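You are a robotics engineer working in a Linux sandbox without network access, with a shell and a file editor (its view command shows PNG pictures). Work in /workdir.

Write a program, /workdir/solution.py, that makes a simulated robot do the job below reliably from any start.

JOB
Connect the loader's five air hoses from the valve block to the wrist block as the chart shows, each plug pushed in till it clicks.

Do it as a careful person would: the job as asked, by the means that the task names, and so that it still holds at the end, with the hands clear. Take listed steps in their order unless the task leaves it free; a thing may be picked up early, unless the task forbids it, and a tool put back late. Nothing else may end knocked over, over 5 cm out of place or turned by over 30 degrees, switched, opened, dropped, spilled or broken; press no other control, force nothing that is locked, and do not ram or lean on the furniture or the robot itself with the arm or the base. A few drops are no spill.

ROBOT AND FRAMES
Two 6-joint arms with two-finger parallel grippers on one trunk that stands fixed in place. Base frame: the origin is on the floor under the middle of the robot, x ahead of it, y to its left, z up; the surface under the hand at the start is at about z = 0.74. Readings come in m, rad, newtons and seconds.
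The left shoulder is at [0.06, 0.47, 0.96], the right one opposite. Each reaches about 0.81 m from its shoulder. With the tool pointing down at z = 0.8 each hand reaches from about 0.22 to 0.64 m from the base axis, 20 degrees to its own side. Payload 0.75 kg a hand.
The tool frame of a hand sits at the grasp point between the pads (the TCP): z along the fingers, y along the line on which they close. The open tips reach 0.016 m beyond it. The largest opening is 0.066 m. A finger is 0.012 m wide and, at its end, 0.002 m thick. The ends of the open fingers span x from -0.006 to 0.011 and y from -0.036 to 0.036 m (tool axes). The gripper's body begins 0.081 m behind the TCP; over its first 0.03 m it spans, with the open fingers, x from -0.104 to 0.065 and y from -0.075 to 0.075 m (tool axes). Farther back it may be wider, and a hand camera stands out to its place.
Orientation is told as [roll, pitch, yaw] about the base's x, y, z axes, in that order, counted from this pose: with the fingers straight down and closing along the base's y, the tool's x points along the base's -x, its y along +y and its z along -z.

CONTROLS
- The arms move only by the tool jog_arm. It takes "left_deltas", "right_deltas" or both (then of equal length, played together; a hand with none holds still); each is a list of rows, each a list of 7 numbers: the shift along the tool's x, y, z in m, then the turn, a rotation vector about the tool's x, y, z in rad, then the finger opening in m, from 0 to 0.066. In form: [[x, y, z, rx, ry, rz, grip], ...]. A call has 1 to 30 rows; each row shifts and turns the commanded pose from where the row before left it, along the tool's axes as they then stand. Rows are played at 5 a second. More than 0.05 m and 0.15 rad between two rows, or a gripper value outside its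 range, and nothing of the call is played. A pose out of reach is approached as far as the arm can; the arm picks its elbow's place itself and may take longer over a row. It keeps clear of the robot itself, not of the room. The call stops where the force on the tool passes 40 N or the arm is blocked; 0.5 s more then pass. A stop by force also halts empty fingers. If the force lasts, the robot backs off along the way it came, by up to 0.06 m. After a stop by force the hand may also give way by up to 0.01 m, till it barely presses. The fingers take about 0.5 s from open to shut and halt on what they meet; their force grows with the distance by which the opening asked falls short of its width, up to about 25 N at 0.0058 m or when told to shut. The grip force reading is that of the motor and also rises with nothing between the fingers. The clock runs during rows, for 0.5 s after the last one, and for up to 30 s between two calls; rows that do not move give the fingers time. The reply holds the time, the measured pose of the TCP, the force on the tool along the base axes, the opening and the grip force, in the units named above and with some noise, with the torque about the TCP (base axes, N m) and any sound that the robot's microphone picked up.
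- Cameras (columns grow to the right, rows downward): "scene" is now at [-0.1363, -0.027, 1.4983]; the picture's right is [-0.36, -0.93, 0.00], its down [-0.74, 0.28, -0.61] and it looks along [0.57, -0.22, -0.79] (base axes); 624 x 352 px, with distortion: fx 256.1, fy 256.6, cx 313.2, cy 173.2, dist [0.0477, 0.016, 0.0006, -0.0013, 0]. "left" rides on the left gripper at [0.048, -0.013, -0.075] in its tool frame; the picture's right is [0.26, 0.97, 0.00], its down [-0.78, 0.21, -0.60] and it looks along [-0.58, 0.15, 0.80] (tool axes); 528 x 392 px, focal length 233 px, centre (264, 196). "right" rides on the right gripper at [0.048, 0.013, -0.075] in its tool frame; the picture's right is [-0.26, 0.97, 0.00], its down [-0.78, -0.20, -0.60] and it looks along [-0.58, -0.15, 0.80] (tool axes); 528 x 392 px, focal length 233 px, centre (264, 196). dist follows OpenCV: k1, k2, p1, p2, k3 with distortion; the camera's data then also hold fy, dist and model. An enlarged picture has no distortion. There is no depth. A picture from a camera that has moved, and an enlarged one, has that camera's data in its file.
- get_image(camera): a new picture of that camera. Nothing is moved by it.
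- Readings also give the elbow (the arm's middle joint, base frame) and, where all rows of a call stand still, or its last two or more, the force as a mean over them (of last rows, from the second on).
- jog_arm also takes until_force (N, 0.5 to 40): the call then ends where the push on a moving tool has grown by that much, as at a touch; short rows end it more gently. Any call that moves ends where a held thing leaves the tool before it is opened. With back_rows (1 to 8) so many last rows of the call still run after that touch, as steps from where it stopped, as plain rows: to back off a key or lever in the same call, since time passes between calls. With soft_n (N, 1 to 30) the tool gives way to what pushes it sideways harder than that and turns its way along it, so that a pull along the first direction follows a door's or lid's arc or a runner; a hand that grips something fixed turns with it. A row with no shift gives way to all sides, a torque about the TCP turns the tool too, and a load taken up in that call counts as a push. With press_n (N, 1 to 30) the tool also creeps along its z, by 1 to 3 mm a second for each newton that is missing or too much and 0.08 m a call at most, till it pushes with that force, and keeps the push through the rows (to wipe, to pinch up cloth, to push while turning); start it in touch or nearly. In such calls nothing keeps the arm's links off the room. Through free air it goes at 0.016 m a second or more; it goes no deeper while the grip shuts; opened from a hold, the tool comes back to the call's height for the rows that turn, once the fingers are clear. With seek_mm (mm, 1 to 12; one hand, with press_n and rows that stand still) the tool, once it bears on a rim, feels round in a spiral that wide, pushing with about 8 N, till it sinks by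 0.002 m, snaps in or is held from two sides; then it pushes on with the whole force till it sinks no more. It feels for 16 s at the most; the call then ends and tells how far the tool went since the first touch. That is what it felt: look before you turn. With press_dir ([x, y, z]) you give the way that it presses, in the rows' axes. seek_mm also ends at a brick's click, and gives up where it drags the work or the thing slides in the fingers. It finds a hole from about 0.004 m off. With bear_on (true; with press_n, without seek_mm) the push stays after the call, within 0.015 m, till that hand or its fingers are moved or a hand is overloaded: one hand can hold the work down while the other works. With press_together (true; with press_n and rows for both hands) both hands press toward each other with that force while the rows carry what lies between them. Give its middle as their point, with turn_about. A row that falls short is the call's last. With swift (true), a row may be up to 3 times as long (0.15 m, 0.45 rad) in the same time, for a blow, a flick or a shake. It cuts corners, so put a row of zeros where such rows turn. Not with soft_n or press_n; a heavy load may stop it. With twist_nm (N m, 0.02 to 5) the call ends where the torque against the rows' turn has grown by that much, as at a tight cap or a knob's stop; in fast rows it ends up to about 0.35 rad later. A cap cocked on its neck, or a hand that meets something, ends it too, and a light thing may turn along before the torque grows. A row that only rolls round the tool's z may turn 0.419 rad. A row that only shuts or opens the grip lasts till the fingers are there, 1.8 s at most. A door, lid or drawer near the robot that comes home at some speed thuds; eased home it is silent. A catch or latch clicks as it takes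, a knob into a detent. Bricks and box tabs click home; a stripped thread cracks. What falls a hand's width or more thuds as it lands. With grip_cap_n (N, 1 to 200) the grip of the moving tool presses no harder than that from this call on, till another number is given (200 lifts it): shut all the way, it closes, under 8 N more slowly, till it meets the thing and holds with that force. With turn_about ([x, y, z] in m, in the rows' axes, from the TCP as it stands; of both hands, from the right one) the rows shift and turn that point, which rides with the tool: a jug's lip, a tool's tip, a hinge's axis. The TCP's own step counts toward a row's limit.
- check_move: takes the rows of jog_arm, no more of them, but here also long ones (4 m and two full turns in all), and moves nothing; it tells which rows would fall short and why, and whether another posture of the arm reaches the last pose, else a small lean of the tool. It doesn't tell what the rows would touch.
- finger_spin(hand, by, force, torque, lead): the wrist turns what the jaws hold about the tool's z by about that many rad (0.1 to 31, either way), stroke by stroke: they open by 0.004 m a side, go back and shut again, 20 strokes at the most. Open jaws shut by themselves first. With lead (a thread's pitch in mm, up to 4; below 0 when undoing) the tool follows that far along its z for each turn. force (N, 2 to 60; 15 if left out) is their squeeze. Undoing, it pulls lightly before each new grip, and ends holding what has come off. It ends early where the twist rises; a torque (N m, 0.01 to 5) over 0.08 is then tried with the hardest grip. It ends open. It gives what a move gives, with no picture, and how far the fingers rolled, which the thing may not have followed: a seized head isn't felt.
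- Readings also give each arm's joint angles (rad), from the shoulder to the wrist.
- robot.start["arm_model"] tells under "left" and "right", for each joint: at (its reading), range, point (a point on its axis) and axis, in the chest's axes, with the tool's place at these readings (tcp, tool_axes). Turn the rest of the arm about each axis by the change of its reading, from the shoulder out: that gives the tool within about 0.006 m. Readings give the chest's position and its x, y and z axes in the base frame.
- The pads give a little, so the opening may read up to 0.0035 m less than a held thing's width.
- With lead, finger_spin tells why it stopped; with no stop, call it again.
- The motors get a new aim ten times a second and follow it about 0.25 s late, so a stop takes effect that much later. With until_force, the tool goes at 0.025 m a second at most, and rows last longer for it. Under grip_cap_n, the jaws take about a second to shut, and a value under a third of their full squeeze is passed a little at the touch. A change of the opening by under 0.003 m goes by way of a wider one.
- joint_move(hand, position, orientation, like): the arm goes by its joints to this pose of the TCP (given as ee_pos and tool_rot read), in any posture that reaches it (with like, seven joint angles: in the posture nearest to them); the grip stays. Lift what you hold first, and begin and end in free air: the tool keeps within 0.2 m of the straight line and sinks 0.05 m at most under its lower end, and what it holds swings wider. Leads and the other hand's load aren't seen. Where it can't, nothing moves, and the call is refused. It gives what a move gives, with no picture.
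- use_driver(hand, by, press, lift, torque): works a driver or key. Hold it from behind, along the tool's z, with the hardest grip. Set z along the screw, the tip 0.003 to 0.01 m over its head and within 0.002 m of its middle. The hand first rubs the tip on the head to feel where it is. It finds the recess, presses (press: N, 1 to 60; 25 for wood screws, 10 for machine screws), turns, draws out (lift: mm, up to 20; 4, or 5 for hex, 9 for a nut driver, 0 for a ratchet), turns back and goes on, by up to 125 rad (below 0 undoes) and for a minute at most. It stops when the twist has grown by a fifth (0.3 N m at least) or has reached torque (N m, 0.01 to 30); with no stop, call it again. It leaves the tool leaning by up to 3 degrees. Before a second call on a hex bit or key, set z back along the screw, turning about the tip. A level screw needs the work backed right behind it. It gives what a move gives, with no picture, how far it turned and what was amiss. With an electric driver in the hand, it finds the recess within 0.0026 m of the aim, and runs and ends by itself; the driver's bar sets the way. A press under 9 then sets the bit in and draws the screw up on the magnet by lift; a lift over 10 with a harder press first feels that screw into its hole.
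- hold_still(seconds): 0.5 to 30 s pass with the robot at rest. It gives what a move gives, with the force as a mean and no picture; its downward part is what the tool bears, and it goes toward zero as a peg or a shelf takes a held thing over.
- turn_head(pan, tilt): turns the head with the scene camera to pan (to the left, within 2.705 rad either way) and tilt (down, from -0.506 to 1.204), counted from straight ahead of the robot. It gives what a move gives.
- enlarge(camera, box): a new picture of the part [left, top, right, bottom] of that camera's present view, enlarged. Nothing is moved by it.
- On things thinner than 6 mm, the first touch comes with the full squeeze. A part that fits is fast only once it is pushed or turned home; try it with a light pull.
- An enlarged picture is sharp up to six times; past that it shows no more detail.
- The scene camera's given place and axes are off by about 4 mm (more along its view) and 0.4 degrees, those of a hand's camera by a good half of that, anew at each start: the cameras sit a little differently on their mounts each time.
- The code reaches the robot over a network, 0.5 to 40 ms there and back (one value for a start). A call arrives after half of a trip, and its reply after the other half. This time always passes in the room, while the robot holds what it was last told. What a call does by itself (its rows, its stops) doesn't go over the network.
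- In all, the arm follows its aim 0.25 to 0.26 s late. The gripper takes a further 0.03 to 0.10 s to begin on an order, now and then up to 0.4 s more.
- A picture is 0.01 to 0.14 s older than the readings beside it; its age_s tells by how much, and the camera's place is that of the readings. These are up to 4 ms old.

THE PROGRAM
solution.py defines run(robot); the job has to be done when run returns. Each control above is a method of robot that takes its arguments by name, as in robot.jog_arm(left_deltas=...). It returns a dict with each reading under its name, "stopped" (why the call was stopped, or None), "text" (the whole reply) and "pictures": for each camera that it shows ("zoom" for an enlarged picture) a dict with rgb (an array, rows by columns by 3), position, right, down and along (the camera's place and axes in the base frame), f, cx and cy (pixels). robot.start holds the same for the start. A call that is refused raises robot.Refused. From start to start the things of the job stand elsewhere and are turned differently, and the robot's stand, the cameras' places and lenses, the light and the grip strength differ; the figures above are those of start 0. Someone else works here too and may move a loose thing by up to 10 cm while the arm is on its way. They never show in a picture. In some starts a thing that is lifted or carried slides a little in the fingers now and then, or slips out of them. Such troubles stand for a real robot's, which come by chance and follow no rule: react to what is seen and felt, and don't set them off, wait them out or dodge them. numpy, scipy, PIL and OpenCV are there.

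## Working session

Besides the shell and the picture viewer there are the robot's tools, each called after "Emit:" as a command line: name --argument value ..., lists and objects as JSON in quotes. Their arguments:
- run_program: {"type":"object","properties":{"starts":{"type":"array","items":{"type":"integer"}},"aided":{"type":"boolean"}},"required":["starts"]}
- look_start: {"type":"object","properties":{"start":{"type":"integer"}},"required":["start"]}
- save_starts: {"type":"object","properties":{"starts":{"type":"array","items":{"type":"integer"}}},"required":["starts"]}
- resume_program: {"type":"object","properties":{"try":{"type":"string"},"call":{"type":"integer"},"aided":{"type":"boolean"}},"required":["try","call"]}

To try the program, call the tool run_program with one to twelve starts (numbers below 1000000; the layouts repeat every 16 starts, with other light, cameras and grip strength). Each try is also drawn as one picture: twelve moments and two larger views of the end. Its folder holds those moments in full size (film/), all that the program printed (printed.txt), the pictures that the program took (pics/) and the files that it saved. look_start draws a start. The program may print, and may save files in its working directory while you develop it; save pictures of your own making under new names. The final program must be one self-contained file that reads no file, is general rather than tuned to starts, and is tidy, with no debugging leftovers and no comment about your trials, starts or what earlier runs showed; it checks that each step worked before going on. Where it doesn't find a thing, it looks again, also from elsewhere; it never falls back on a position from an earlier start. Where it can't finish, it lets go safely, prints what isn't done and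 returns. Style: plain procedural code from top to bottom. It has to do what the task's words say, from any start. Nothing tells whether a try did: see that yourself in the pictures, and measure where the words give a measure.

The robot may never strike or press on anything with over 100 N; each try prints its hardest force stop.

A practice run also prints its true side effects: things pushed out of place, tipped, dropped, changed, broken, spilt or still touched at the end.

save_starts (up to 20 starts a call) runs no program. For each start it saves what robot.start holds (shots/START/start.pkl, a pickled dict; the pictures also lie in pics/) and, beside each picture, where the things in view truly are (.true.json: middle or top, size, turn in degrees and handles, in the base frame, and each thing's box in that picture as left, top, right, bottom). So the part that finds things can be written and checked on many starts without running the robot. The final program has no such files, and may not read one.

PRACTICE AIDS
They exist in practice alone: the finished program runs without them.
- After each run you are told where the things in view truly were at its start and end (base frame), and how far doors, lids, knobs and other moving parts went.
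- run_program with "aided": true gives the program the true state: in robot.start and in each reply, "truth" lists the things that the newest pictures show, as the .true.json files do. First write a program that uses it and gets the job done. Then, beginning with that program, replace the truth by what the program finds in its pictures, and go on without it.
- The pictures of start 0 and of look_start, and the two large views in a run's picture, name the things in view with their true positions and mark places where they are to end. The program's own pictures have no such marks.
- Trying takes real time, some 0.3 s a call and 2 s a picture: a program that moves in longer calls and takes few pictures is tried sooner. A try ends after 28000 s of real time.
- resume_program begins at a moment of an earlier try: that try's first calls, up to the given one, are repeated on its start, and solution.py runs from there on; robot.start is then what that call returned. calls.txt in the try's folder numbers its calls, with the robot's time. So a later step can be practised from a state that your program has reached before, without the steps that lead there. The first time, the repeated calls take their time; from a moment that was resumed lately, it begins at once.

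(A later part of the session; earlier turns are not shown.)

```bash
cd /workdir; cat src/p2_plugs.py src/p3_motion.py
```

```text
# ---------------------------------------------------------------- plugs and rings

def table_maps(views, mat, middle, size):
    """Colour maps of a patch of the table from above, a pixel a mm with columns along x and rows along y.

    Under (colour, 'gap') is each point's distance from the nearest thing of that colour.
    """
    origin = np.r_[middle[:2] - np.array(size) / 2, LYING_Z]
    width, height = (round(1000 * side) for side in size)
    image = np.max([rectify(view, origin, *np.eye(3)[:2], width, height, 0.001) for view in views], 0)
    maps = {**colour_maps(blur(image, 0.6), mat), 'origin': origin[:2]}
    for colour in COLOURS:
        solid = cv2.morphologyEx((maps[colour] > 0.5).astype(np.uint8), cv2.MORPH_OPEN, np.ones((3, 3)))
        maps[colour, 'gap'] = np.minimum(cv2.distanceTransform(1 - solid, cv2.DIST_L2, 5), 100) / 1000
    return maps


def values_at(maps, name, centres, headings=0.0, along=0, across=0):
    """A map's values at the points (along, across), in mm, from each centre with its heading; a row for each."""
    x, y = [grid.ravel() / 1000 for grid in np.meshgrid(along, across)]
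    cos, sin = np.cos(np.atleast_1d(headings))[:, None], np.sin(np.atleast_1d(headings))[:, None]
    points = np.atleast_2d(centres)[:, None, :2] + np.stack([cos * x - sin * y, sin * x + cos * y], -1)
    return sample(maps[name], 1000 * (points - maps['origin']))


def cover(maps, name, centres, headings, along, across):
    return values_at(maps, name, centres, headings, along, across).mean(1)


def find_plugs(maps, colour):
    """The plugs of a colour that lie on the table: thick bars with brass at both ends and a hose behind."""
    thick = blur(maps[colour], 5) - blur(maps[colour], 15)
    tops = (thick > 0.36) & (thick == cv2.dilate(thick, np.ones((15, 15))))
    shifts = np.arange(-0.006, 0.0061, 0.001)
    dx, dy, headings = [grid.ravel() for grid in np.meshgrid(shifts, shifts, np.radians(np.arange(0, 360, 4)))]
    plugs = []
    for j, i in sorted(np.argwhere(tops), key=lambda top: -thick[tuple(top)])[:8]:
        centres = maps['origin'] + np.array([i, j]) / 1000 + np.c_[dx, dy]
        body = cover(maps, colour, centres, headings, (-11, -6, 0, 6, 11), (-6, -2, 2, 6))
        around = (cover(maps, colour, centres, headings, (-10, 0, 10), (-12, 12))
                  + cover(maps, colour, centres, headings, (-18, 18), (-8, 8))) / 2
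        ferrule = cover(maps, 'brass', centres, headings, (-19, -17), (-2, 0, 2))
        nose = cover(maps, 'brass', centres, headings, (19, 22), (-1, 1))
        hose = (cover(maps, colour, centres, headings, (-26, -29, -32, -36), (-1, 1))
                - cover(maps, colour, centres, headings, (29, 32, 36), (-1, 1)))
        score = 0.5 * body - 0.4 * around + 0.15 * ferrule + 0.1 * nose + 0.25 * hose
        k = score.argmax()
        if score[k] < 0.55 or body[k] < 0.55 or ferrule[k] + nose[k] < 0.5 or hose[k] < 0.2:
            continue
        plugs.append({'colour': colour, 'centre': np.r_[centres[k], LYING_Z], 'frame': rotation(UP * headings[k]),
                      'score': score[k]})
    return sorted(plugs, key=lambda plug: -plug['score'])[:2]


def same_plug(plug, other):
    return plug['colour'] == other['colour'] and np.linalg.norm((plug['centre'] - other['centre'])[:2]) < 0.03


def find_hose(maps, colour):
    """Points along a hose, its heading at each, and how far each lies from the hoses of other colours."""
    thin = blur(maps[colour], 1.5) - blur(maps[colour], 6)
    centres = maps['origin'] + np.argwhere(thin[::2, ::2] > 0.4)[:1000, ::-1] * 0.002
    if len(centres) == 0:
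        return np.zeros((0, 3)), np.zeros(0), np.zeros(0)
    turns = np.radians(np.arange(0, 180, 6))
    fits = np.array([cover(maps, colour, centres, turn, (-14, -9, -4, 0, 4, 9, 14), (-1.5, 0, 1.5))
                     - cover(maps, colour, centres, turn, (-9, 0, 9), (-9, -6, 6, 9)) for turn in turns])
    centres, headings = centres[fits.max(0) > 0.85], turns[fits.argmax(0)][fits.max(0) > 0.85]
    if len(centres) == 0:
        return np.zeros((0, 3)), np.zeros(0), np.zeros(0)
    gaps = np.min([values_at(maps, (other, 'gap'), centres, headings, (-6, 0, 6)).min(1)
                   for other in COLOURS if other != colour], 0)
    return np.c_[centres, np.full(len(centres), LYING_Z)], headings, gaps


def plug_edges(eye):
    """Points on the edges of a plug that show from the eye, and the edges' directions, in the plug's frame."""
    ahead, angles = np.array([1.0, 0, 0]), np.arange(6) * np.pi / 3
    corners = HEX_RADIUS * np.c_[np.zeros(6), np.cos(angles), np.sin(angles)]
    normals = np.c_[np.zeros(6), np.cos(angles + np.pi / 6), np.sin(angles + np.pi / 6)]
    flat = HEX_RADIUS * np.cos(np.pi / 6)
    facing, end, side = normals @ eye > flat, HEX_HALF * ahead, unit(np.cross(ahead, eye))
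    dome = (NOSE_TIP - NOSE_RADIUS) * ahead
    lines = [(corners[k] - end, corners[k] + end, 10) for k in range(6) if facing[k] or facing[k - 1]]
    for sign in (-1, 1):
        lines += [(corners[k] + sign * end, corners[k - 5] + sign * end, 5)
                  for k in range(6) if facing[k] or sign * eye[0] > HEX_HALF]
        lines.append((end + sign * NOSE_RADIUS * side, dome + sign * NOSE_RADIUS * side, 5))
        lines.append((sign * FERRULE_RADII[0] * side - end, sign * FERRULE_RADII[1] * side + FERRULE_END * ahead, 4))
    edges = [(a + (b - a) * (k + 1) / (count + 1), unit(b - a)) for a, b, count in lines for k in range(count)]
    forward = unit(np.cross(eye - dome, side))
    for centre, radius, out in ((dome, NOSE_RADIUS, forward * np.sign(forward[0])),
                                (-end, FERRULE_RADII[0], np.cross(side, ahead))):
        edges += [(centre + radius * (out * np.cos(t) + side * np.sin(t)), side * np.cos(t) - out * np.sin(t))
                  for t in np.linspace(-1.3, 1.3, 9)]
    points, directions = map(np.array, zip(*edges))
    rays = (eye - points) / np.linalg.norm(eye - points, axis=1)[:, None]
    sight = points[:, None] + rays[:, None] * np.arange(0.001, 0.04, 0.001)[:, None]
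    x, radius = sight[..., 0], np.hypot(sight[..., 1], sight[..., 2])
    in_body = (np.abs(x) < HEX_HALF) & ((sight @ normals.T).max(2) < flat - 0.0001)
    in_rear = (x < -HEX_HALF) & (radius < np.where(x > FERRULE_END, FERRULE_RADII[1] - 0.0002, HOSE_RADIUS + 0.0005))
    in_nose = (x > HEX_HALF) & (x < NOSE_TIP - 0.001) & (radius < NOSE_RADIUS - 0.0006)
    shown = ~(in_body | in_rear | in_nose).any(1)
    return points[shown], directions[shown]


def outline(view, centre, frame):
    """A plug's edge points in its own frame, their pixels and normals in the view, and the pixels in a mm."""
    points, directions = plug_edges(frame.T @ (view['position'] - centre))
    pixels = project(view, centre + points @ frame.T)
    along = project(view, centre + (points + 1e-4 * directions) @ frame.T) - pixels
    normals = along[:, ::-1] * [1, -1] / np.linalg.norm(along, axis=1)[:, None]
    return points, pixels, normals, 0.001 * view['f'] / ((centre - view['position']) @ view['along'])


def picture_slopes(view, sigma):
    """How the log of each colour changes along the columns and along the rows."""
    logs = blur(np.log(view['rgb'].astype(np.float32) + 20), sigma)
    return [cv2.Sobel(logs, -1, *order, scale=1 / 8) for order in ((1, 0), (0, 1))]


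def edge_strength(slopes, places, normals):
    """From 0 to 1, how sharply the picture changes along each normal, at a row of places for each."""
    change = sum(sample(slopes[k], places - 0.5) * normals[:, k, None, None] for k in (0, 1))
    return 1 - 0.04 / (np.linalg.norm(change, axis=2) + 0.04)


def slide_to_edges(view, slopes, centre, frame):
    """The centre, up to 6 mm across the view, at which a plug's outline covers the most edges."""
    _, pixels, normals, pixels_per_mm = outline(view, centre, frame)
    steps = np.arange(-6, 6.1, 0.4)
    shifts = np.stack(np.meshgrid(steps, steps), -1).reshape(-1, 2)
    right, down = shifts[edge_strength(slopes, pixels[:, None] + shifts * pixels_per_mm, normals).mean(0).argmax()]
    return centre + 0.001 * (right * view['right'] + down * view['down'])


def snap_to_edges(view, slopes, centre, frame, widths):
    """Move a plug's outline onto the picture's edges, seeking them within widths (mm); gives (score, centre, frame)."""
    drift, doubt = np.zeros(6), np.array([0.01, 0.01, 0.01, 0.5, 0.12, 0.12])
    for width in widths:
        points, pixels, normals, pixels_per_mm = outline(view, centre, frame)
        offsets = np.linspace(-2.5, 2.5, 41) * width
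        edge = edge_strength(slopes, pixels[:, None] + normals[:, None] * offsets[:, None] * pixels_per_mm, normals)
        before, at, after = edge[:, :-2], edge[:, 1:-1], edge[:, 2:]
        tops = at * (at >= before) * (at >= after)
        weights = tops * np.exp(-0.5 * (offsets[1:-1] / width) ** 2)
        best = np.arange(len(points)), weights.argmax(1)
        gaps = offsets[1:-1][best[1]] + (offsets[1] - offsets[0]) * vertex(before[best], at[best], after[best])
        motions = [*np.eye(3), *np.cross(np.eye(3)[:, None], points)]
        effect = np.array([((project(view, centre + (points + 1e-5 * motion) @ frame.T) - pixels) * normals).sum(1)
                           for motion in motions]).T / (1e-5 * pixels_per_mm)
        step, noise = np.zeros(6), max(0.6 * width, 0.24)
        for _ in range(4):
            trusted = effect.T * weights[best] / (noise ** 2 + (gaps - effect @ step) ** 2)
            step = np.linalg.solve(trusted @ effect + np.diag(doubt ** -2), trusted @ gaps - drift / doubt ** 2)
        drift += step
        centre, frame = centre + frame @ step[:3], frame @ rotation(step[3:])
    return np.mean(tops[best] * np.exp(-0.5 * ((gaps - effect @ step) / 0.2) ** 2)), centre, frame


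def fit_plug(view, guesses):
    """The plug's pose that fits the picture best, from guesses of (centre, axis), as (score, centre, frame)."""
    soft, sharp = picture_slopes(view, 1.8), picture_slopes(view, 1.0)
    starts = [(centre, frame_along(axis, roll)) for centre, axis in guesses for roll in np.radians(range(0, 60, 10))]
    rough = [snap_to_edges(view, sharp, slide_to_edges(view, soft, centre, frame), frame, (1.0, 0.7, 0.5))
             for centre, frame in starts]
    rough.sort(key=lambda fit: -fit[0])
    fine = [snap_to_edges(view, sharp, centre, frame, (0.7, 0.5, 0.35, 0.25)) for _, centre, frame in rough[:3]]
    return max(fine, key=lambda fit: fit[0])


def standing_out(view, block, mouth):
    """How far the plug in a port stands out from where it is when fully home."""
    ahead, left, _ = block['frame'].T
    slopes, centre, scores = picture_slopes(view, 0.8), mouth - HEX_HALF * ahead, []
    outs, asides = [grid.ravel() for grid in np.meshgrid(np.arange(-0.002, 0.011, 0.0002), np.linspace(-0.001, 0.001, 7))]
    for roll in np.radians(range(0, 60, 6)):
        frame = frame_along(ahead, roll)
        points, _, normals, _ = outline(view, centre, frame)
        outside = points[:, 0] < HEX_HALF + 1e-4
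        places = (centre + points[outside] @ frame.T)[:, None] - outs[:, None] * ahead + asides[:, None] * left
        scores.append(edge_strength(slopes, project(view, places), normals[outside]).mean(0))
    return outs[np.max(scores, 0).argmax()]


def fit_ring(view, block, mouth):
    """Where the view puts the ring that should lie around the mouth; None if too little of it shows."""
    left, res, radius = block['frame'][:, 1], 0.0002, RING_RADIUS
    brass = blur(brassiness(rectify(view, mouth + 0.025 * (left + UP), -left, -UP, 251, 251, res)), 1.2)
    angles = np.radians(np.arange(0, 360, 5))
    spokes = np.c_[np.cos(angles), np.sin(angles)]

    def ridge(centres):
        inner, on, outer = [sample(brass, 125 + (centres[:, None] + (radius + offset) * spokes) / res)
                            for offset in (-0.0024, 0, 0.0024)]
        return on - np.maximum(inner, outer)

    steps = np.arange(-0.011, 0.0111, 0.0005)
    centres = np.stack(np.meshgrid(steps, steps), -1).reshape(-1, 2)
    centre = centres[np.clip(ridge(centres), 0, 0.3).sum(1).argmax()]
    radii = radius + np.linspace(-0.0026, 0.0026, 27)
    for _ in range(3):
        heights = ridge(centre[None])[0]
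        shown = heights > max(0.06, 0.45 * np.percentile(heights, 85))
        if shown.sum() < 16:
            note('ring hidden', shown.sum())
            return None
        profiles = sample(brass, 125 + (centre + radii[:, None] * spokes[shown, None]) / res)
        mass = np.maximum(profiles - (profiles[:, 13] - 0.6 * heights[shown])[:, None], 0)
        gaps, effect = mass @ radii / mass.sum(1) - radius, np.c_[spokes[shown], np.full(shown.sum(), radius)]
        step = least_squares(lambda trial: np.r_[(effect @ trial - gaps) / 0.0002, trial[2] / 0.01], np.zeros(3),
                             loss='soft_l1', x_scale=[0.001, 0.001, 0.1]).x
        centre = centre + step[:2]
    note('ring', centre * 1e3, 'size', step[2], 'arc', shown.sum(), 'height', np.median(heights[shown]), 'rms', 1e3 * np.std(effect @ step - gaps))
    return view['position'] + (mouth - centre[0] * left - centre[1] * UP - view['position']) / (1 + step[2])


# ---------------------------------------------------------------- the hands

def new_hand(robot, name):
    """All that is kept about one hand; error is how far it truly is from its reading, as a shift and a turn."""
    model = robot.start['arm_model'][name]
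    joints = {key: np.array(model[key], float)[JOINTS] for key in ('at', 'range', 'point', 'axis')}
    u, _, v = np.linalg.svd(np.array(model['tool_axes']).T)
    hand = {'robot': robot, 'name': name, 'reply': robot.start, 'error': np.zeros(6), 'grip': WIDE_OPEN, 'middle': None,
            'depths': [], 'clicked': False, 'joints': joints, 'tool': (np.array(model['tcp']), u @ v)}
    position, frame = tool_pose(hand)
    view = robot.start['pictures'][name]
    hand['camera'] = {**view, 'position': frame.T @ (view['position'] - position),
                      **{axis: frame.T @ view[axis] for axis in ('right', 'down', 'along')}}
    return hand


def reading(hand, name):
    return np.array(hand['reply'][hand['name'] + '_' + name])


def tool_pose(hand):
    """Where the TCP and the tool's frame truly are, as far as is known."""
    frame = Rotation.from_euler('xyz', reading(hand, 'tool_rot')).as_matrix() @ TOOL_DOWN
    return reading(hand, 'ee_pos') + hand['error'][:3], rotation(hand['error'][3:]) @ frame


def tool_frame(axis, pitch, roll):
    """The tool over a plug with this axis: its fingers lean toward the nose by pitch, then it rolls about the axis."""
    return frame_along(axis, roll) @ rotation([0, -pitch, 0]) @ TOOL_DOWN


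def arm_pose(hand, angles):
    """The TCP, the tool's frame, the Jacobian and the joints' places at these angles."""
    joints, start = hand['joints'], hand['robot'].start
    turn, offset = np.array(start['chest axes']).T, np.array(start['chest position'])
    axes, points = [], []
    for axis, point, angle in zip(joints['axis'], joints['point'], angles - joints['at']):
        axes.append(turn @ axis)
        points.append(turn @ point + offset)
        turn = turn @ rotation(axis * angle)
        offset = points[-1] - turn @ point
    tcp = turn @ hand['tool'][0] + offset
    return tcp, turn @ hand['tool'][1], np.c_[np.cross(axes, tcp - points), axes].T, np.array(points)


def strain(hand, position, frame):
    """How awkward a pose is for the arm: 0 with room to spare, infinite if it is out of reach."""
    position, frame = position - hand['error'][:3], rotation(-hand['error'][3:]) @ frame
    angles = hand['joints']['at'].copy()
    tcp, _, _, points = arm_pose(hand, angles)
    stretch = np.linalg.norm(position - frame[:, 2] * np.linalg.norm(tcp - points[4]) - points[1])
    if stretch > FULL_STRETCH:
        return np.inf
    for _ in range(25):
        tcp, tool, jacobian, _ = arm_pose(hand, angles)
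        miss = np.r_[position - tcp, rotation_vector(frame @ tool.T)]
        if np.abs(miss).max() < 1e-3:
            break
        step = np.linalg.solve(jacobian.T @ jacobian + 1e-5 * np.eye(6), jacobian.T @ miss)
        angles += step * min(1, 0.35 / np.abs(step).max())
    low, high = hand['joints']['range'].T
    if np.abs(miss).max() > 1e-3 or np.any(angles < low + 0.1) or np.any(angles > high - 0.1) or angles[4] < 0.25:
        return np.inf
    return ramp(stretch, FULL_STRETCH - 0.04, FULL_STRETCH) ** 2 + ramp(angles[4], 0.7, 0.25) ** 2


def rows_for(frame, travel, turn, grip, step):
    """Rows that shift a tool with this frame by travel and turn it by turn, both along the base axes."""
    count = int(max(1, np.ceil(np.linalg.norm(travel) / step), np.ceil(np.linalg.norm(turn) / (0.1 + step))))
    return [np.r_[(rotation(turn * k / count) @ frame).T @ travel / count, frame.T @ turn / count, grip].tolist()
            for k in range(count)]


def shift(hand, travel, turn=np.zeros(3), step=0.03, rest=0, **options):
    """Move the hand's command by a travel and a turn; False if the arm was stopped or fell short."""
    unturn, reached = rotation(-hand['error'][3:]), True
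    rows = rows_for(unturn @ tool_pose(hand)[1], travel, unturn @ turn, hand['grip'], step)
    rows += [[0, 0, 0, 0, 0, 0, hand['grip']]] * rest
    for first in range(0, len(rows), 30):
        hand['reply'] = hand['robot'].jog_arm(**{hand['name'] + '_deltas': rows[first:first + 30]}, **options)
        hand['clicked'] |= any(sound in str(hand['reply'].get('heard')) for sound in ('snap', 'click'))
        reached &= 'out of reach' not in hand['reply']['text']
        note_stop(hand)
        if hand['reply']['stopped']:
            return False
    return reached


def move(hand, position, frame, step=0.03):
    """Go to a pose; where the arm falls short on the way, go on for a bit without turning and try again."""
    for _ in range(5):
        now, turned = tool_pose(hand)
        if shift(hand, position - now, rotation_vector(frame @ turned.T), step) or hand['reply']['stopped']:
            return
        rest = position - tool_pose(hand)[0]
        if np.linalg.norm(rest) < 0.025:
            return
        shift(hand, 0.4 * rest * [1, 1, 0], step=step)


def glide(hand, position, frame, axis):
    """A slow step along an axis toward a pose, taking out most of the hand's offset from that line."""
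    now, turned = tool_pose(hand)
    miss = position - now
    return shift(hand, 0.7 * miss + 0.3 * axis * (miss @ axis), 0.7 * rotation_vector(frame @ turned.T), 0.004)


def set_grip(hand, opening, **options):
    hand['grip'] = opening
    shift(hand, np.zeros(3), rest=2, **options)


def holds_plug(hand):
    return hand['grip'] == 0 and 0.011 < reading(hand, 'opening') < 0.019


def in_reach(hand, poses):
    """Whether the robot itself finds that the hand can go through these poses."""
    rows, unturn, (now, turned) = [], rotation(-hand['error'][3:]), tool_pose(hand)
    for position, frame in poses:
        rows += rows_for(unturn @ turned, position - now, unturn @ rotation_vector(frame @ turned.T), hand['grip'], 4)
        now, turned = position, frame
    text = hand['robot'].check_move(**{hand['name'] + '_deltas': rows})['text']
    note('check', hand['name'], text[:200])
    return 'every row is in reach' in text


def park(hand):
    """Take the empty hand up and to its own side, out of the scene camera's view of the table."""
    goal = np.array([0.30, 0.44 if hand['name'] == 'left' else -0.46, 1.02])
    position, frame = tool_pose(hand)
    if position[2] < 0.87:
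        shift(hand, UP * (0.89 - position[2]))
    for _ in range(3):
        if np.linalg.norm(tool_pose(hand)[0] - goal) > 0.025:
            move(hand, goal, TOOL_DOWN, 0.04)


# ---------------------------------------------------------------- looking

def zoom(robot, camera, view, point, angle):
    """An enlarged picture around a point, reaching about an angle to either side; view tells where the camera is."""
    size = np.array(view['rgb'].shape[1::-1])
    half = size / 2 * min(1, 2 * angle * view['f'] / size[0])
    middle = np.clip(project(view, point), half, size - half)
    return robot.enlarge(camera=camera, box=np.r_[middle - half, middle + half].astype(int).tolist())['pictures']['zoom']


def hand_view(hand, point=None, angle=None):
    """The hand camera's picture with the hand's error put right: all of it, or enlarged around a point."""
    position, frame = tool_pose(hand)
    if point is None:
        view = hand['robot'].get_image(camera=hand['name'])['pictures'][hand['name']]
    else:
        view = zoom(hand['robot'], hand['name'], hand['camera'], frame.T @ (point - position), angle)
    view = corrected(view, hand['error'], reading(hand, 'ee_pos'))
    if point is None and mat_colour(view) is not None:
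        hand['mat'] = mat_colour(view)
    return view


def update_error(hand, blocks):
    """Measure the hand's error anew against the blocks; False if they didn't show well enough."""
    change = locate_hand(hand_view(hand), blocks, tool_pose(hand)[0])
    if change is not None:
        turn = rotation_vector(rotation(change[3:]) @ rotation(hand['error'][3:]))
        hand['error'] = np.r_[hand['error'][:3] + change[:3], turn]
    note('error', hand['name'], hand['error'][:3] * 1e3, np.degrees(hand['error'][3:]))
    return change is not None


def survey(robot):
    """Find both blocks and read the chart, turning the head elsewhere if need be; None if that fails."""
    for pan, tilt in ((-0.08, 0.85), (0.1, 0.8), (-0.3, 0.8)):
        robot.turn_head(pan=pan, tilt=tilt)
        scene = robot.get_image(camera='scene')['pictures']['scene']
        ahead = np.array([0.55, 0.9 * np.sin(pan), 0.8])
        wide = zoom(robot, 'scene', scene, ahead, 0.45)
        blocks = [measure_block(zoom(robot, 'scene', scene, centre + 0.01, 0.2), centre, yaw)
                  for _, centre, yaw in find_port_rows(wide, ahead)]
        mat = mat_colour(wide)
        if mat is None or len(blocks) < 2 or None in blocks:
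            continue
        behind = (blocks[0]['centre'] + blocks[1]['centre']) / 2 + 0.22 * blocks[0]['frame'][:, 0] + 0.09 * UP
        for aside, angle in ((0, 0.3), (0.12, 0.3), (-0.12, 0.3), (0, 0.5)):
            middle = behind + aside * blocks[0]['frame'][:, 1]
            chart = read_chart(zoom(robot, 'scene', scene, middle, angle), mat, blocks, middle)
            if chart:
                return {'scene': scene, 'mat': mat, 'blocks': blocks, 'chart': chart, 'seated': set(), 'home': {}}
    return None


def calibrate(hand, block, blocks):
    """Show the hand its block, from one place after another, till its error is known."""
    ahead, left, _ = block['frame'].T
    for back, aside, height, pitch in ((0.065, 0, 0.085, 0.45), (0.08, 0.03, 0.11, 0.35), (0.08, -0.03, 0.09, 0.55)):
        move(hand, block['centre'] - back * ahead + aside * left + height * UP, tool_frame(ahead, pitch, 0), 0.04)
        if update_error(hand, blocks):
            return True
    return False


def plugs_in(maps, cell):
    """The plugs of unfinished hoses that lie in front of the blocks."""
    block = cell['blocks'][0]
    colours = [colour for colour in COLOURS if not {(colour, 0), (colour, 1)} <= cell['seated']]
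    return [plug for colour in colours for plug in find_plugs(maps, colour)
            if (plug['centre'] - block['centre']) @ block['frame'][:, 0] < 0]


def plugs_from_head(robot, cell):
    valve, wrist = [block['centre'] * [1, 1, 0] + [-0.16, 0, LYING_Z] for block in cell['blocks']]
    views = [zoom(robot, 'scene', cell['scene'], point, 0.31) for point in (valve + [0, 0.03, 0], wrist - [0, 0.08, 0])]
    cell['table'] = table_maps(views, cell['mat'], (valve + wrist) / 2 - [0.01, 0.02, 0], (0.38, 0.9))
    return plugs_in(cell['table'], cell)


def plugs_from_hand(hand, cell, aside):
    """Look straight down beside the robot's deck, which hides the table's near edge from the head."""
    side = HANDS.index(hand['name'])
    position = np.array([0.27, cell['blocks'][side]['centre'][1] + (1 - 2 * side) * aside, 0.98])
    move(hand, position, tool_frame(np.array([1.0, 0, 0]), -0.1, 0), 0.04)
    return plugs_in(table_maps([hand_view(hand)], hand['mat'], position + [0.05, 0, 0], (0.4, 0.56)), cell)


def plugs_in_ports(robot, cell):
    """For each end whose port shows a plug of the right colour, how far that plug stands out."""
    outs = {}
    for side, block in enumerate(cell['blocks']):
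        ahead, left, _ = block['frame'].T
        view = zoom(robot, 'scene', cell['scene'], block['centre'] - 0.01 * ahead, 0.2)
        for colour in COLOURS:
            mouth = mouth_of(cell, (colour, side))
            strip = colour_maps(rectify(view, mouth + 0.004 * left, -left, -ahead, 9, 50, 0.001), cell['mat'])
            body, ferrule = strip[colour][6:21].mean(), strip['brass'][20:, 3:6].mean()
            if body > 0.5 and ferrule > 0.08:
                outs[colour, side] = standing_out(view, block, mouth)
    note('ports', ' '.join(f'{c[0]}{s} {1e3 * out:.1f}' for (c, s), out in outs.items()))
    return outs
```

```bash
cd /workdir; sed -n 1,330p src/p4_job.py
```

```text
# ---------------------------------------------------------------- planning

def gripper_points(opening):
    """Points on the outside of the fingers, of the rail and of the camera, in the tool's frame."""
    points = [(x * (0.006 + 0.28 * up), y * (opening / 2 + 0.002 + 0.4 * up), FINGER_TIP - up)
              for up in np.arange(0, 0.08, 0.008) for x in (-1, 0, 1) for y in (-1, 1)]
    points += [(x, y, -0.079) for x in (-0.025, 0.025) for y in np.linspace(-0.08, 0.08, 9)]
    return np.array(points + [(x, y, -0.078) for x in (-0.104, 0.07) for y in (-0.035, 0, 0.035)])


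def clearance(cell, position, frame):
    """How far the gripper stays from the blocks and from the plugs that are seated in them."""
    points, gaps = position + gripper_points(0.026) @ frame.T, []
    for side, block in enumerate(cell['blocks']):
        x, y, z = ((points - block['centre']) @ block['frame']).T
        for front, half_width, top in ((0, 0.114, BLOCK_TOP), (-0.005, 0.136, TABLE_Z + 0.007 - PORT_Z)):
            gaps.append(np.max([front - x, np.abs(y) - half_width, z - top], 0).min())
        for port in [cell['chart'][colour][side] for colour, end in cell['seated'] if end == side]:
            gaps.append(np.linalg.norm([np.minimum(x + 0.036, 0), y - (2 - port) * PORT_PITCH, z], axis=0).min() - 0.009)
    return min(gaps)


def grasp_pose(hand, plug, pitch, roll):
    """The tool's pose with its fingertips on the table, either side of a lying plug."""
    axis = unit(plug['frame'][:, 0] * [1, 1, 0])
    frame = tool_frame(axis, pitch, roll)
    tips = plug['centre'] - 0.0015 * axis - (hand['middle'] or 0) * frame[:, 1] - 0.003 * frame_along(axis, roll)[:, 2]
    return tips - FINGER_TIP * frame[:, 2], frame


def plan_insertion(hand, cell, end, pitch):
    """The least awkward roll of the hand at an end's port, as (cost, roll); the cost is infinite if none will do."""
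    ahead, mouth, options = cell['blocks'][end[1]]['frame'][:, 0], mouth_of(cell, end), [(np.inf, 0)]
    for roll in np.radians(range(-40, 41, 8)):
        frame = tool_frame(ahead, pitch, roll)
        position = mouth - HEX_HALF * ahead - frame @ USUAL_HOLD
        room = clearance(cell, position, frame)
        if room > 0.003:
            cost = 4 * roll ** 2 + 2 * ramp(room, 0.007, 0.003)
            options.append((cost + max(strain(hand, position + lead * ahead, frame) for lead in (-0.045, 0.015)), roll))
    return min(options)


def plan_grasps(hand, cell, plug):
    """The ways in which a hand can take a plug, best first, as (cost, pitch, roll)."""
    options = []
    for pitch in PITCHES:
        for roll in np.radians(range(-32, 33, 8)):
            position, frame = grasp_pose(hand, plug, pitch, roll)
            room = clearance(cell, position, frame)
            if room > 0.002:
                cost = 8 * roll ** 2 + 2 * abs(pitch - PITCHES[0]) + 3 * ramp(room, 0.012, 0.002)
                options.append((cost + strain(hand, position, frame), pitch, roll))
    return sorted(option for option in options if option[0] < np.inf)


def approach(position, frame):
    """The poses on the way down to a grasp."""
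    hover = position - HOVER * frame[:, 2]
    return [(np.r_[hover[:2], 0.89], frame), (hover, frame), (position, frame)]


def can_grasp(hand, position, frame):
    """Whether the robot finds a grasp in reach, with some room to spare toward the table and its own body."""
    return in_reach(hand, approach(position + 0.006 * frame[:, 2] - [0.005, 0, 0], frame))


def plan_job(hands, cell, plug, end):
    """The hand, pitch and roll with which a plug is best taken; None if no hand can take it.

    A hand that can't reach the port comes last: it only brings the plug to where the other one can take over.
    """
    options = []
    for k, hand in enumerate(hands):
        grasps = plan_grasps(hand, cell, plug)
        insertions = {pitch: plan_insertion(hand, cell, end, pitch)[0] for pitch in {grasp[1] for grasp in grasps}}
        options += [(cost + min(insertions[pitch], 8) + 0.5 * (hand['name'] != HANDS[end[1]]), k, pitch, roll)
                    for cost, pitch, roll in grasps]
    for cost, k, pitch, roll in sorted(options)[:25]:
        if can_grasp(hands[k], *grasp_pose(hands[k], plug, pitch, roll)):
            note('plan', end, hands[k]['name'], 'pitch', np.degrees(pitch), 'roll', np.degrees(roll), 'cost', cost)
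            return hands[k], pitch, roll
    return None


def assign_ends(cell, plugs):
    """The lying plugs by the end (colour, block) that each is to be: the one more to the left goes to the valves."""
    ends = {}
    for plug in reversed(plugs):
        sides = [side for side in (0, 1) if (plug['colour'], side) not in cell['seated']]
        twins = [other for other in plugs if other['colour'] == plug['colour'] and other is not plug]
        leftward = plug['centre'][1] - twins[0]['centre'][1] if twins else plug['frame'][1, 0]
        ends[plug['colour'], sides[0] if leftward > 0 else sides[-1]] = plug
    return ends


def lying_place(cell, plug, seated, end):
    """Where an end's plug lies with these ends seated: it is drawn along if the hose's other end goes far."""
    other = other_end(end)
    excess = np.linalg.norm(plug['centre'] - mouth_of(cell, other)) - 0.9 * HOSE_LENGTH
    return plug['centre'] - max(excess, 0) * (other in seated - cell['seated']) * plug['frame'][:, 0]


def hose_end(cell, plugs, seated, end):
    """Where a hose leaves an end's plug, and how it sets out.

    A hidden plug is put where its hose last shows or, if that runs on past the near edge, at its full length.
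    """
    if end in seated:
        ahead = cell['blocks'][end[1]]['frame'][:, 0]
        return mouth_of(cell, end) + (FERRULE_END - HEX_HALF) * ahead, -ahead - 0.3 * UP
    if end in plugs:
        axis = plugs[end]['frame'][:, 0]
        return lying_place(cell, plugs[end], seated, end) + FERRULE_END * axis, -0.5 * axis
    other = other_end(end)
    anchor = plugs[other]['centre'] if other in plugs else mouth_of(cell, other)
    points = np.vstack([find_hose(cell['table'], end[0])[0], anchor + 0.001 * UP])
    last = points[np.linalg.norm(points - anchor, axis=1).argmax()]
    if last[0] < NEAR_EDGE + 0.03:
        last = np.r_[(anchor + (HOSE_LENGTH + 0.06) * unit(last - anchor))[:2], LYING_Z]
    return last, np.zeros(3)


def hose_curve(cell, plugs, seated, colour):
    """Points along the course that a hose is likely to take with these ends seated."""
    (start, out), (finish, back) = [hose_end(cell, plugs, seated, (colour, side)) for side in (0, 1)]
    t = np.linspace(0, 1, 60)[:, None]
    for bulge in np.arange(0.04, 0.3, 0.01):
        curve = ((1 - t) ** 3 * start + 3 * (1 - t) ** 2 * t * (start + bulge * out)
                 + 3 * (1 - t) * t ** 2 * (finish + bulge * back) + t ** 3 * finish)
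        if np.linalg.norm(np.diff(curve, axis=0), axis=1).sum() > HOSE_LENGTH:
            break
    return curve


def covering_risks(cell, plugs):
    """For each plug, the risk of meeting plugs under other hoses if it goes first and the rest in their best order."""
    cases = [(end, drawn) for end in plugs for drawn in (False, True)]
    places = np.array([lying_place(cell, plugs[end], ENDS if drawn else set(), end) for end, drawn in cases])
    risks = {}
    for colour in COLOURS:
        foreign = np.array([end[0] != colour for end, _ in cases])
        risks[colour, ()] = foreign * ramp(values_at(cell['table'], (colour, 'gap'), places)[:, 0], 0.02, 0.011)
        for sides in ((0,), (1,), (0, 1)):
            if all((colour, side) in plugs for side in sides):
                curve = hose_curve(cell, plugs, cell['seated'] | {(colour, side) for side in sides}, colour)
                gaps = np.linalg.norm((curve - places[:, None])[..., :2], axis=2).min(1)
                risks[colour, sides] = foreign * 0.6 * np.exp(-(gaps / 0.03) ** 2)
    least, totals = {frozenset(plugs): 0}, {}
    for count in reversed(range(len(plugs))):
        for taken in map(frozenset, combinations(plugs, count)):
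            risk = sum(risks[colour, tuple(side for side in (0, 1) if (colour, side) in taken)] for colour in COLOURS)
            totals = {end: risk[cases.index((end, other_end(end) in taken))] + least[taken | {end}]
                      for end in plugs.keys() - taken}
            least[taken] = min(totals.values())
    return totals


# ---------------------------------------------------------------- taking a plug

def close_maps(hand, point):
    """The hand camera's view of the table around a point, and its colour maps."""
    view = hand_view(hand, point, 0.55)
    mat = mat_colour(view)
    return view, table_maps([view], hand['mat'] if mat is None else mat, point, (0.16, 0.16))


def landing_rooms(maps, plug):
    """For each landing (a shift along the plug, with its opening), how clear of other hoses the fingers come down."""
    heading, rooms = np.arctan2(plug['frame'][1, 0], plug['frame'][0, 0]), {}
    for along, opening in LANDINGS.items():
        tips = 1000 * along + np.array([-10, -5, 0, 5, 10]), (500 * opening + 2) * np.array([-1, -0.5, 0.5, 1])
        rooms[along] = min(values_at(maps, (other, 'gap'), plug['centre'], heading, *tips).min()
                           for other in COLOURS if other != plug['colour'])
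    note('rooms', np.array(list(rooms.values())) * 1e3)
    return rooms


def look_closely(hand, plug):
    """The plug as the hand's camera now finds it, with the room at each landing; None if it doesn't show there."""
    view, maps = close_maps(hand, plug['centre'])
    near = [found for found in find_plugs(maps, plug['colour']) if same_plug(found, plug)][:1]
    guesses = near + [plug] * ('rooms' in plug)
    if not guesses:
        return None
    score, centre, frame = fit_plug(view, [(guess['centre'], guess['frame'][:, 0]) for guess in guesses])
    note('close', score, (centre - plug['centre']) * 1e3, (centre - guesses[0]['centre']) * 1e3, frame[:, 0], [found['score'] for found in near])
    seen = {**guesses[-1], 'centre': centre, 'frame': frame} if score > (0.33 if near else 0.4) else guesses[-1]
    return seen if 'rooms' in seen else {**seen, 'rooms': landing_rooms(maps, near[0])}


def measure_hold(hand, view):
    """Find how the plug sits in the fingers; False if it doesn't show there."""
    position, frame = tool_pose(hand)
    centre, axis = position + frame @ hand['held'][0], frame @ hand['held'][1]
    score, centre_now, plug = fit_plug(view, [(centre, axis)])
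    if score < 0.52:
        slid = [(centre + along * axis, rotation(tip * frame[:, 1]) @ axis)
                for along in (-0.008, 0, 0.008) for tip in (-0.2, 0, 0.2)]
        score, centre_now, plug = fit_plug(view, slid)
    note('hold', score, frame.T @ (centre_now - position) * 1e3, frame.T @ plug[:, 0], reading(hand, 'opening'))
    if score > 0.45:
        hand['held'] = frame.T @ (centre_now - position), frame.T @ plug[:, 0]
    return score > 0.45


def held_view(hand):
    position, frame = tool_pose(hand)
    return hand_view(hand, position + frame @ (hand['held'][0] + 0.008 * hand['held'][1]), 0.38)


def touch_down(hand, position, frame):
    """Go along the fingers toward a pose and on till they stop on something; gives how far the command overshot."""
    down, stalls = frame[:, 2], 0
    depth = (tool_pose(hand)[0] - position) @ down
    for _ in range(16):
        aim = np.clip(-0.009, depth + 0.003, depth + 0.008)
        going, before = glide(hand, position + aim * down, frame, down), depth
        depth = (tool_pose(hand)[0] - position) @ down
        stalls = stalls + 1 if depth - before < 0.001 else 0
        note('  touch', frame.T @ (tool_pose(hand)[0] - position) * 1e3, reading(hand, 'force'))
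        if not going or stalls == 6 or reading(hand, 'force')[2] > (6 if stalls else 9):
            break
    return 0.003 * max(stalls, 1) * going


def part_hoses(hand, cell, plug, pitch, roll):
    """Set the fingertips down where other hoses leave room, spread them and draw them along to the plug's sides."""
    position, frame = grasp_pose(hand, plug, pitch, roll)
    axis, down = unit(plug['frame'][:, 0] * [1, 1, 0]), frame[:, 2]
    options = [along for along in LANDINGS if along == 0 or (clearance(cell, position + along * axis, frame) > 0.004
                                                             and strain(hand, position + along * axis, frame) < np.inf)]
    along = max(options, key=lambda along: min(plug['rooms'][along], 0.004) - 0.03 * abs(along))
    note('part', along)
    move(hand, position + along * axis - 0.045 * down, frame, 0.01)
    hand['grip'] = LANDINGS[along]
    overshoot = touch_down(hand, position + along * axis, frame)
    rise = 0.002 + (HALF_OPEN - hand['grip']) / 2 * abs(np.tan(roll))
    height = (position + along * axis - tool_pose(hand)[0]) @ down + rise
    hand['grip'] = HALF_OPEN
    shift(hand, -(overshoot + rise) * down, step=0.004, rest=1)
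    for rest in np.linspace(along, 0, 2 + round(abs(along) / 0.01))[1:]:
        glide(hand, position + rest * axis - height * down, frame, axis)
        note('  draw', frame.T @ (tool_pose(hand)[0] - position - rest * axis) * 1e3, reading(hand, 'force'))


def pick_up(hand, cell, plug, end, pitch, roll, parting):
    """Take a plug from the table and lift it; False if it isn't seen to sit in the fingers after that."""
    hand['grip'] = HALF_OPEN
    for pose in approach(*grasp_pose(hand, plug, pitch, roll))[:2]:
        move(hand, *pose, 0.04)
    plug = look_closely(hand, plug)
    plan = plug and plan_job([hand], cell, plug, end)
    if not plan:
        return False
    position, frame = grasp_pose(hand, plug, *plan[1:])
    if parting and plug['rooms'][0] < 0.003:
        part_hoses(hand, cell, plug, *plan[1:])
    else:
        move(hand, position - 0.025 * frame[:, 2], frame, 0.01)
    plug = look_closely(hand, plug)
    position, frame = grasp_pose(hand, plug, *plan[1:])
    hand['grip'] = 0.027 if hand['middle'] is None else 0.023
    touch_down(hand, position, frame)
    set_grip(hand, 0)
    position, turned = tool_pose(hand)
    hand['held'] = turned.T @ (plug['centre'] - position), turned.T @ unit(plug['frame'][:, 0] * [1, 1, 0])
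    note('gripped', reading(hand, 'opening'), reading(hand, 'grip_force'), hand['held'][0] * 1e3)
    if holds_plug(hand):
        shift(hand, -0.03 * frame[:, 2], step=0.008)
    if not (holds_plug(hand) and measure_hold(hand, held_view(hand))):
        return False
    hand['middle'] = hand['held'][0][1]
    hand['depths'].append(hand['held'][0][2])
    return True


def let_go(hand, opening=0.026, **options):
    set_grip(hand, opening, **options)
    shift(hand, -0.05 * tool_pose(hand)[1][:, 2], step=0.012)


# ---------------------------------------------------------------- freeing a plug by its hose

def places_around(point, reach):
    steps = np.arange(-reach, reach + 0.001, 0.01)
    return np.r_[point[:2], LYING_Z] + np.stack(np.meshgrid(steps, steps, 0), -1).reshape(-1, 3)


def room_at(cell, colour, places):
    """How far places on the table lie from the hoses of other colours and from the work area's edges, up to 0.04."""
    valve, wrist = [block['centre'] for block in cell['blocks']]
    x, y, _ = places.T
    gaps = [values_at(cell['table'], (other, 'gap'), places)[:, 0] for other in COLOURS if other != colour]
    return np.minimum(np.min([*gaps, x - NEAR_EDGE, valve[0] - 0.05 - x, valve[1] + 0.15 - y, y - wrist[1] + 0.15], 0), 0.04)


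def open_place(cell, colour, spot, plug, anchor):
    """Where to take a spot of a hose so that its plug, trailing behind, comes to lie in the open; None if nowhere."""
    goals = places_around(spot, 0.24 if plug[0] < NEAR_EDGE else 0.1)
    length, distances = np.linalg.norm(plug - spot), np.linalg.norm(plug - goals, axis=1)[:, None] + 1e-6
    trailing = goals + (plug - goals) * np.minimum(length / distances, 1)
    room = np.min([room_at(cell, colour, trailing), room_at(cell, colour, goals) + 0.025,
                   np.linalg.norm(trailing - plug, axis=1)], 0)
    travels = np.linalg.norm(goals - spot, axis=1)
    tether = np.maximum(np.linalg.norm(spot - anchor) - 0.03 * travels, HOSE_LENGTH - 0.03 - 1.2 * length)
    allowed = (np.linalg.norm(goals - anchor, axis=1) <= tether) & (goals[:, 0] < cell['blocks'][0]['centre'][0] - 0.075)
    score = np.where(allowed, room - 0.05 * travels, -1)
    note('open place', spot, goals[score.argmax()], 'room', room[score.argmax()], 'plug', plug, 'anchor', anchor)
    return goals[score.argmax()] if score.max() > min(0, plug[0] - NEAR_EDGE + 0.02) else None


def hose_pose(hand, spot, heading):
    """The tool's pose with its fingertips on the table, either side of a hose."""
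    frame = tool_frame(rotation(UP * heading)[:, 0], 0.17, 0)
    return spot - (hand['middle'] or 0) * frame[:, 1] - 0.005 * UP - FINGER_TIP * frame[:, 2], frame


def plan_pull(hands, cell, plugs, end, skip):
    """A hand, a free spot on the hose near an end's plug, the heading there and the way to pull it; None if none is."""
    plug, anchor = [hose_end(cell, plugs, cell['seated'], (end[0], side))[0] for side in (end[1], 1 - end[1])]
    spots, headings, gaps = find_hose(cell['table'], end[0])
    distances = np.linalg.norm(spots - plug, axis=1)
    tried = 0.02 * skip
    for k in np.argsort(distances):
        if gaps[k] < 0.011 or distances[k] < tried + 0.015 or np.linalg.norm(spots[k] - anchor) < 0.1:
            continue
        tried = distances[k]
```

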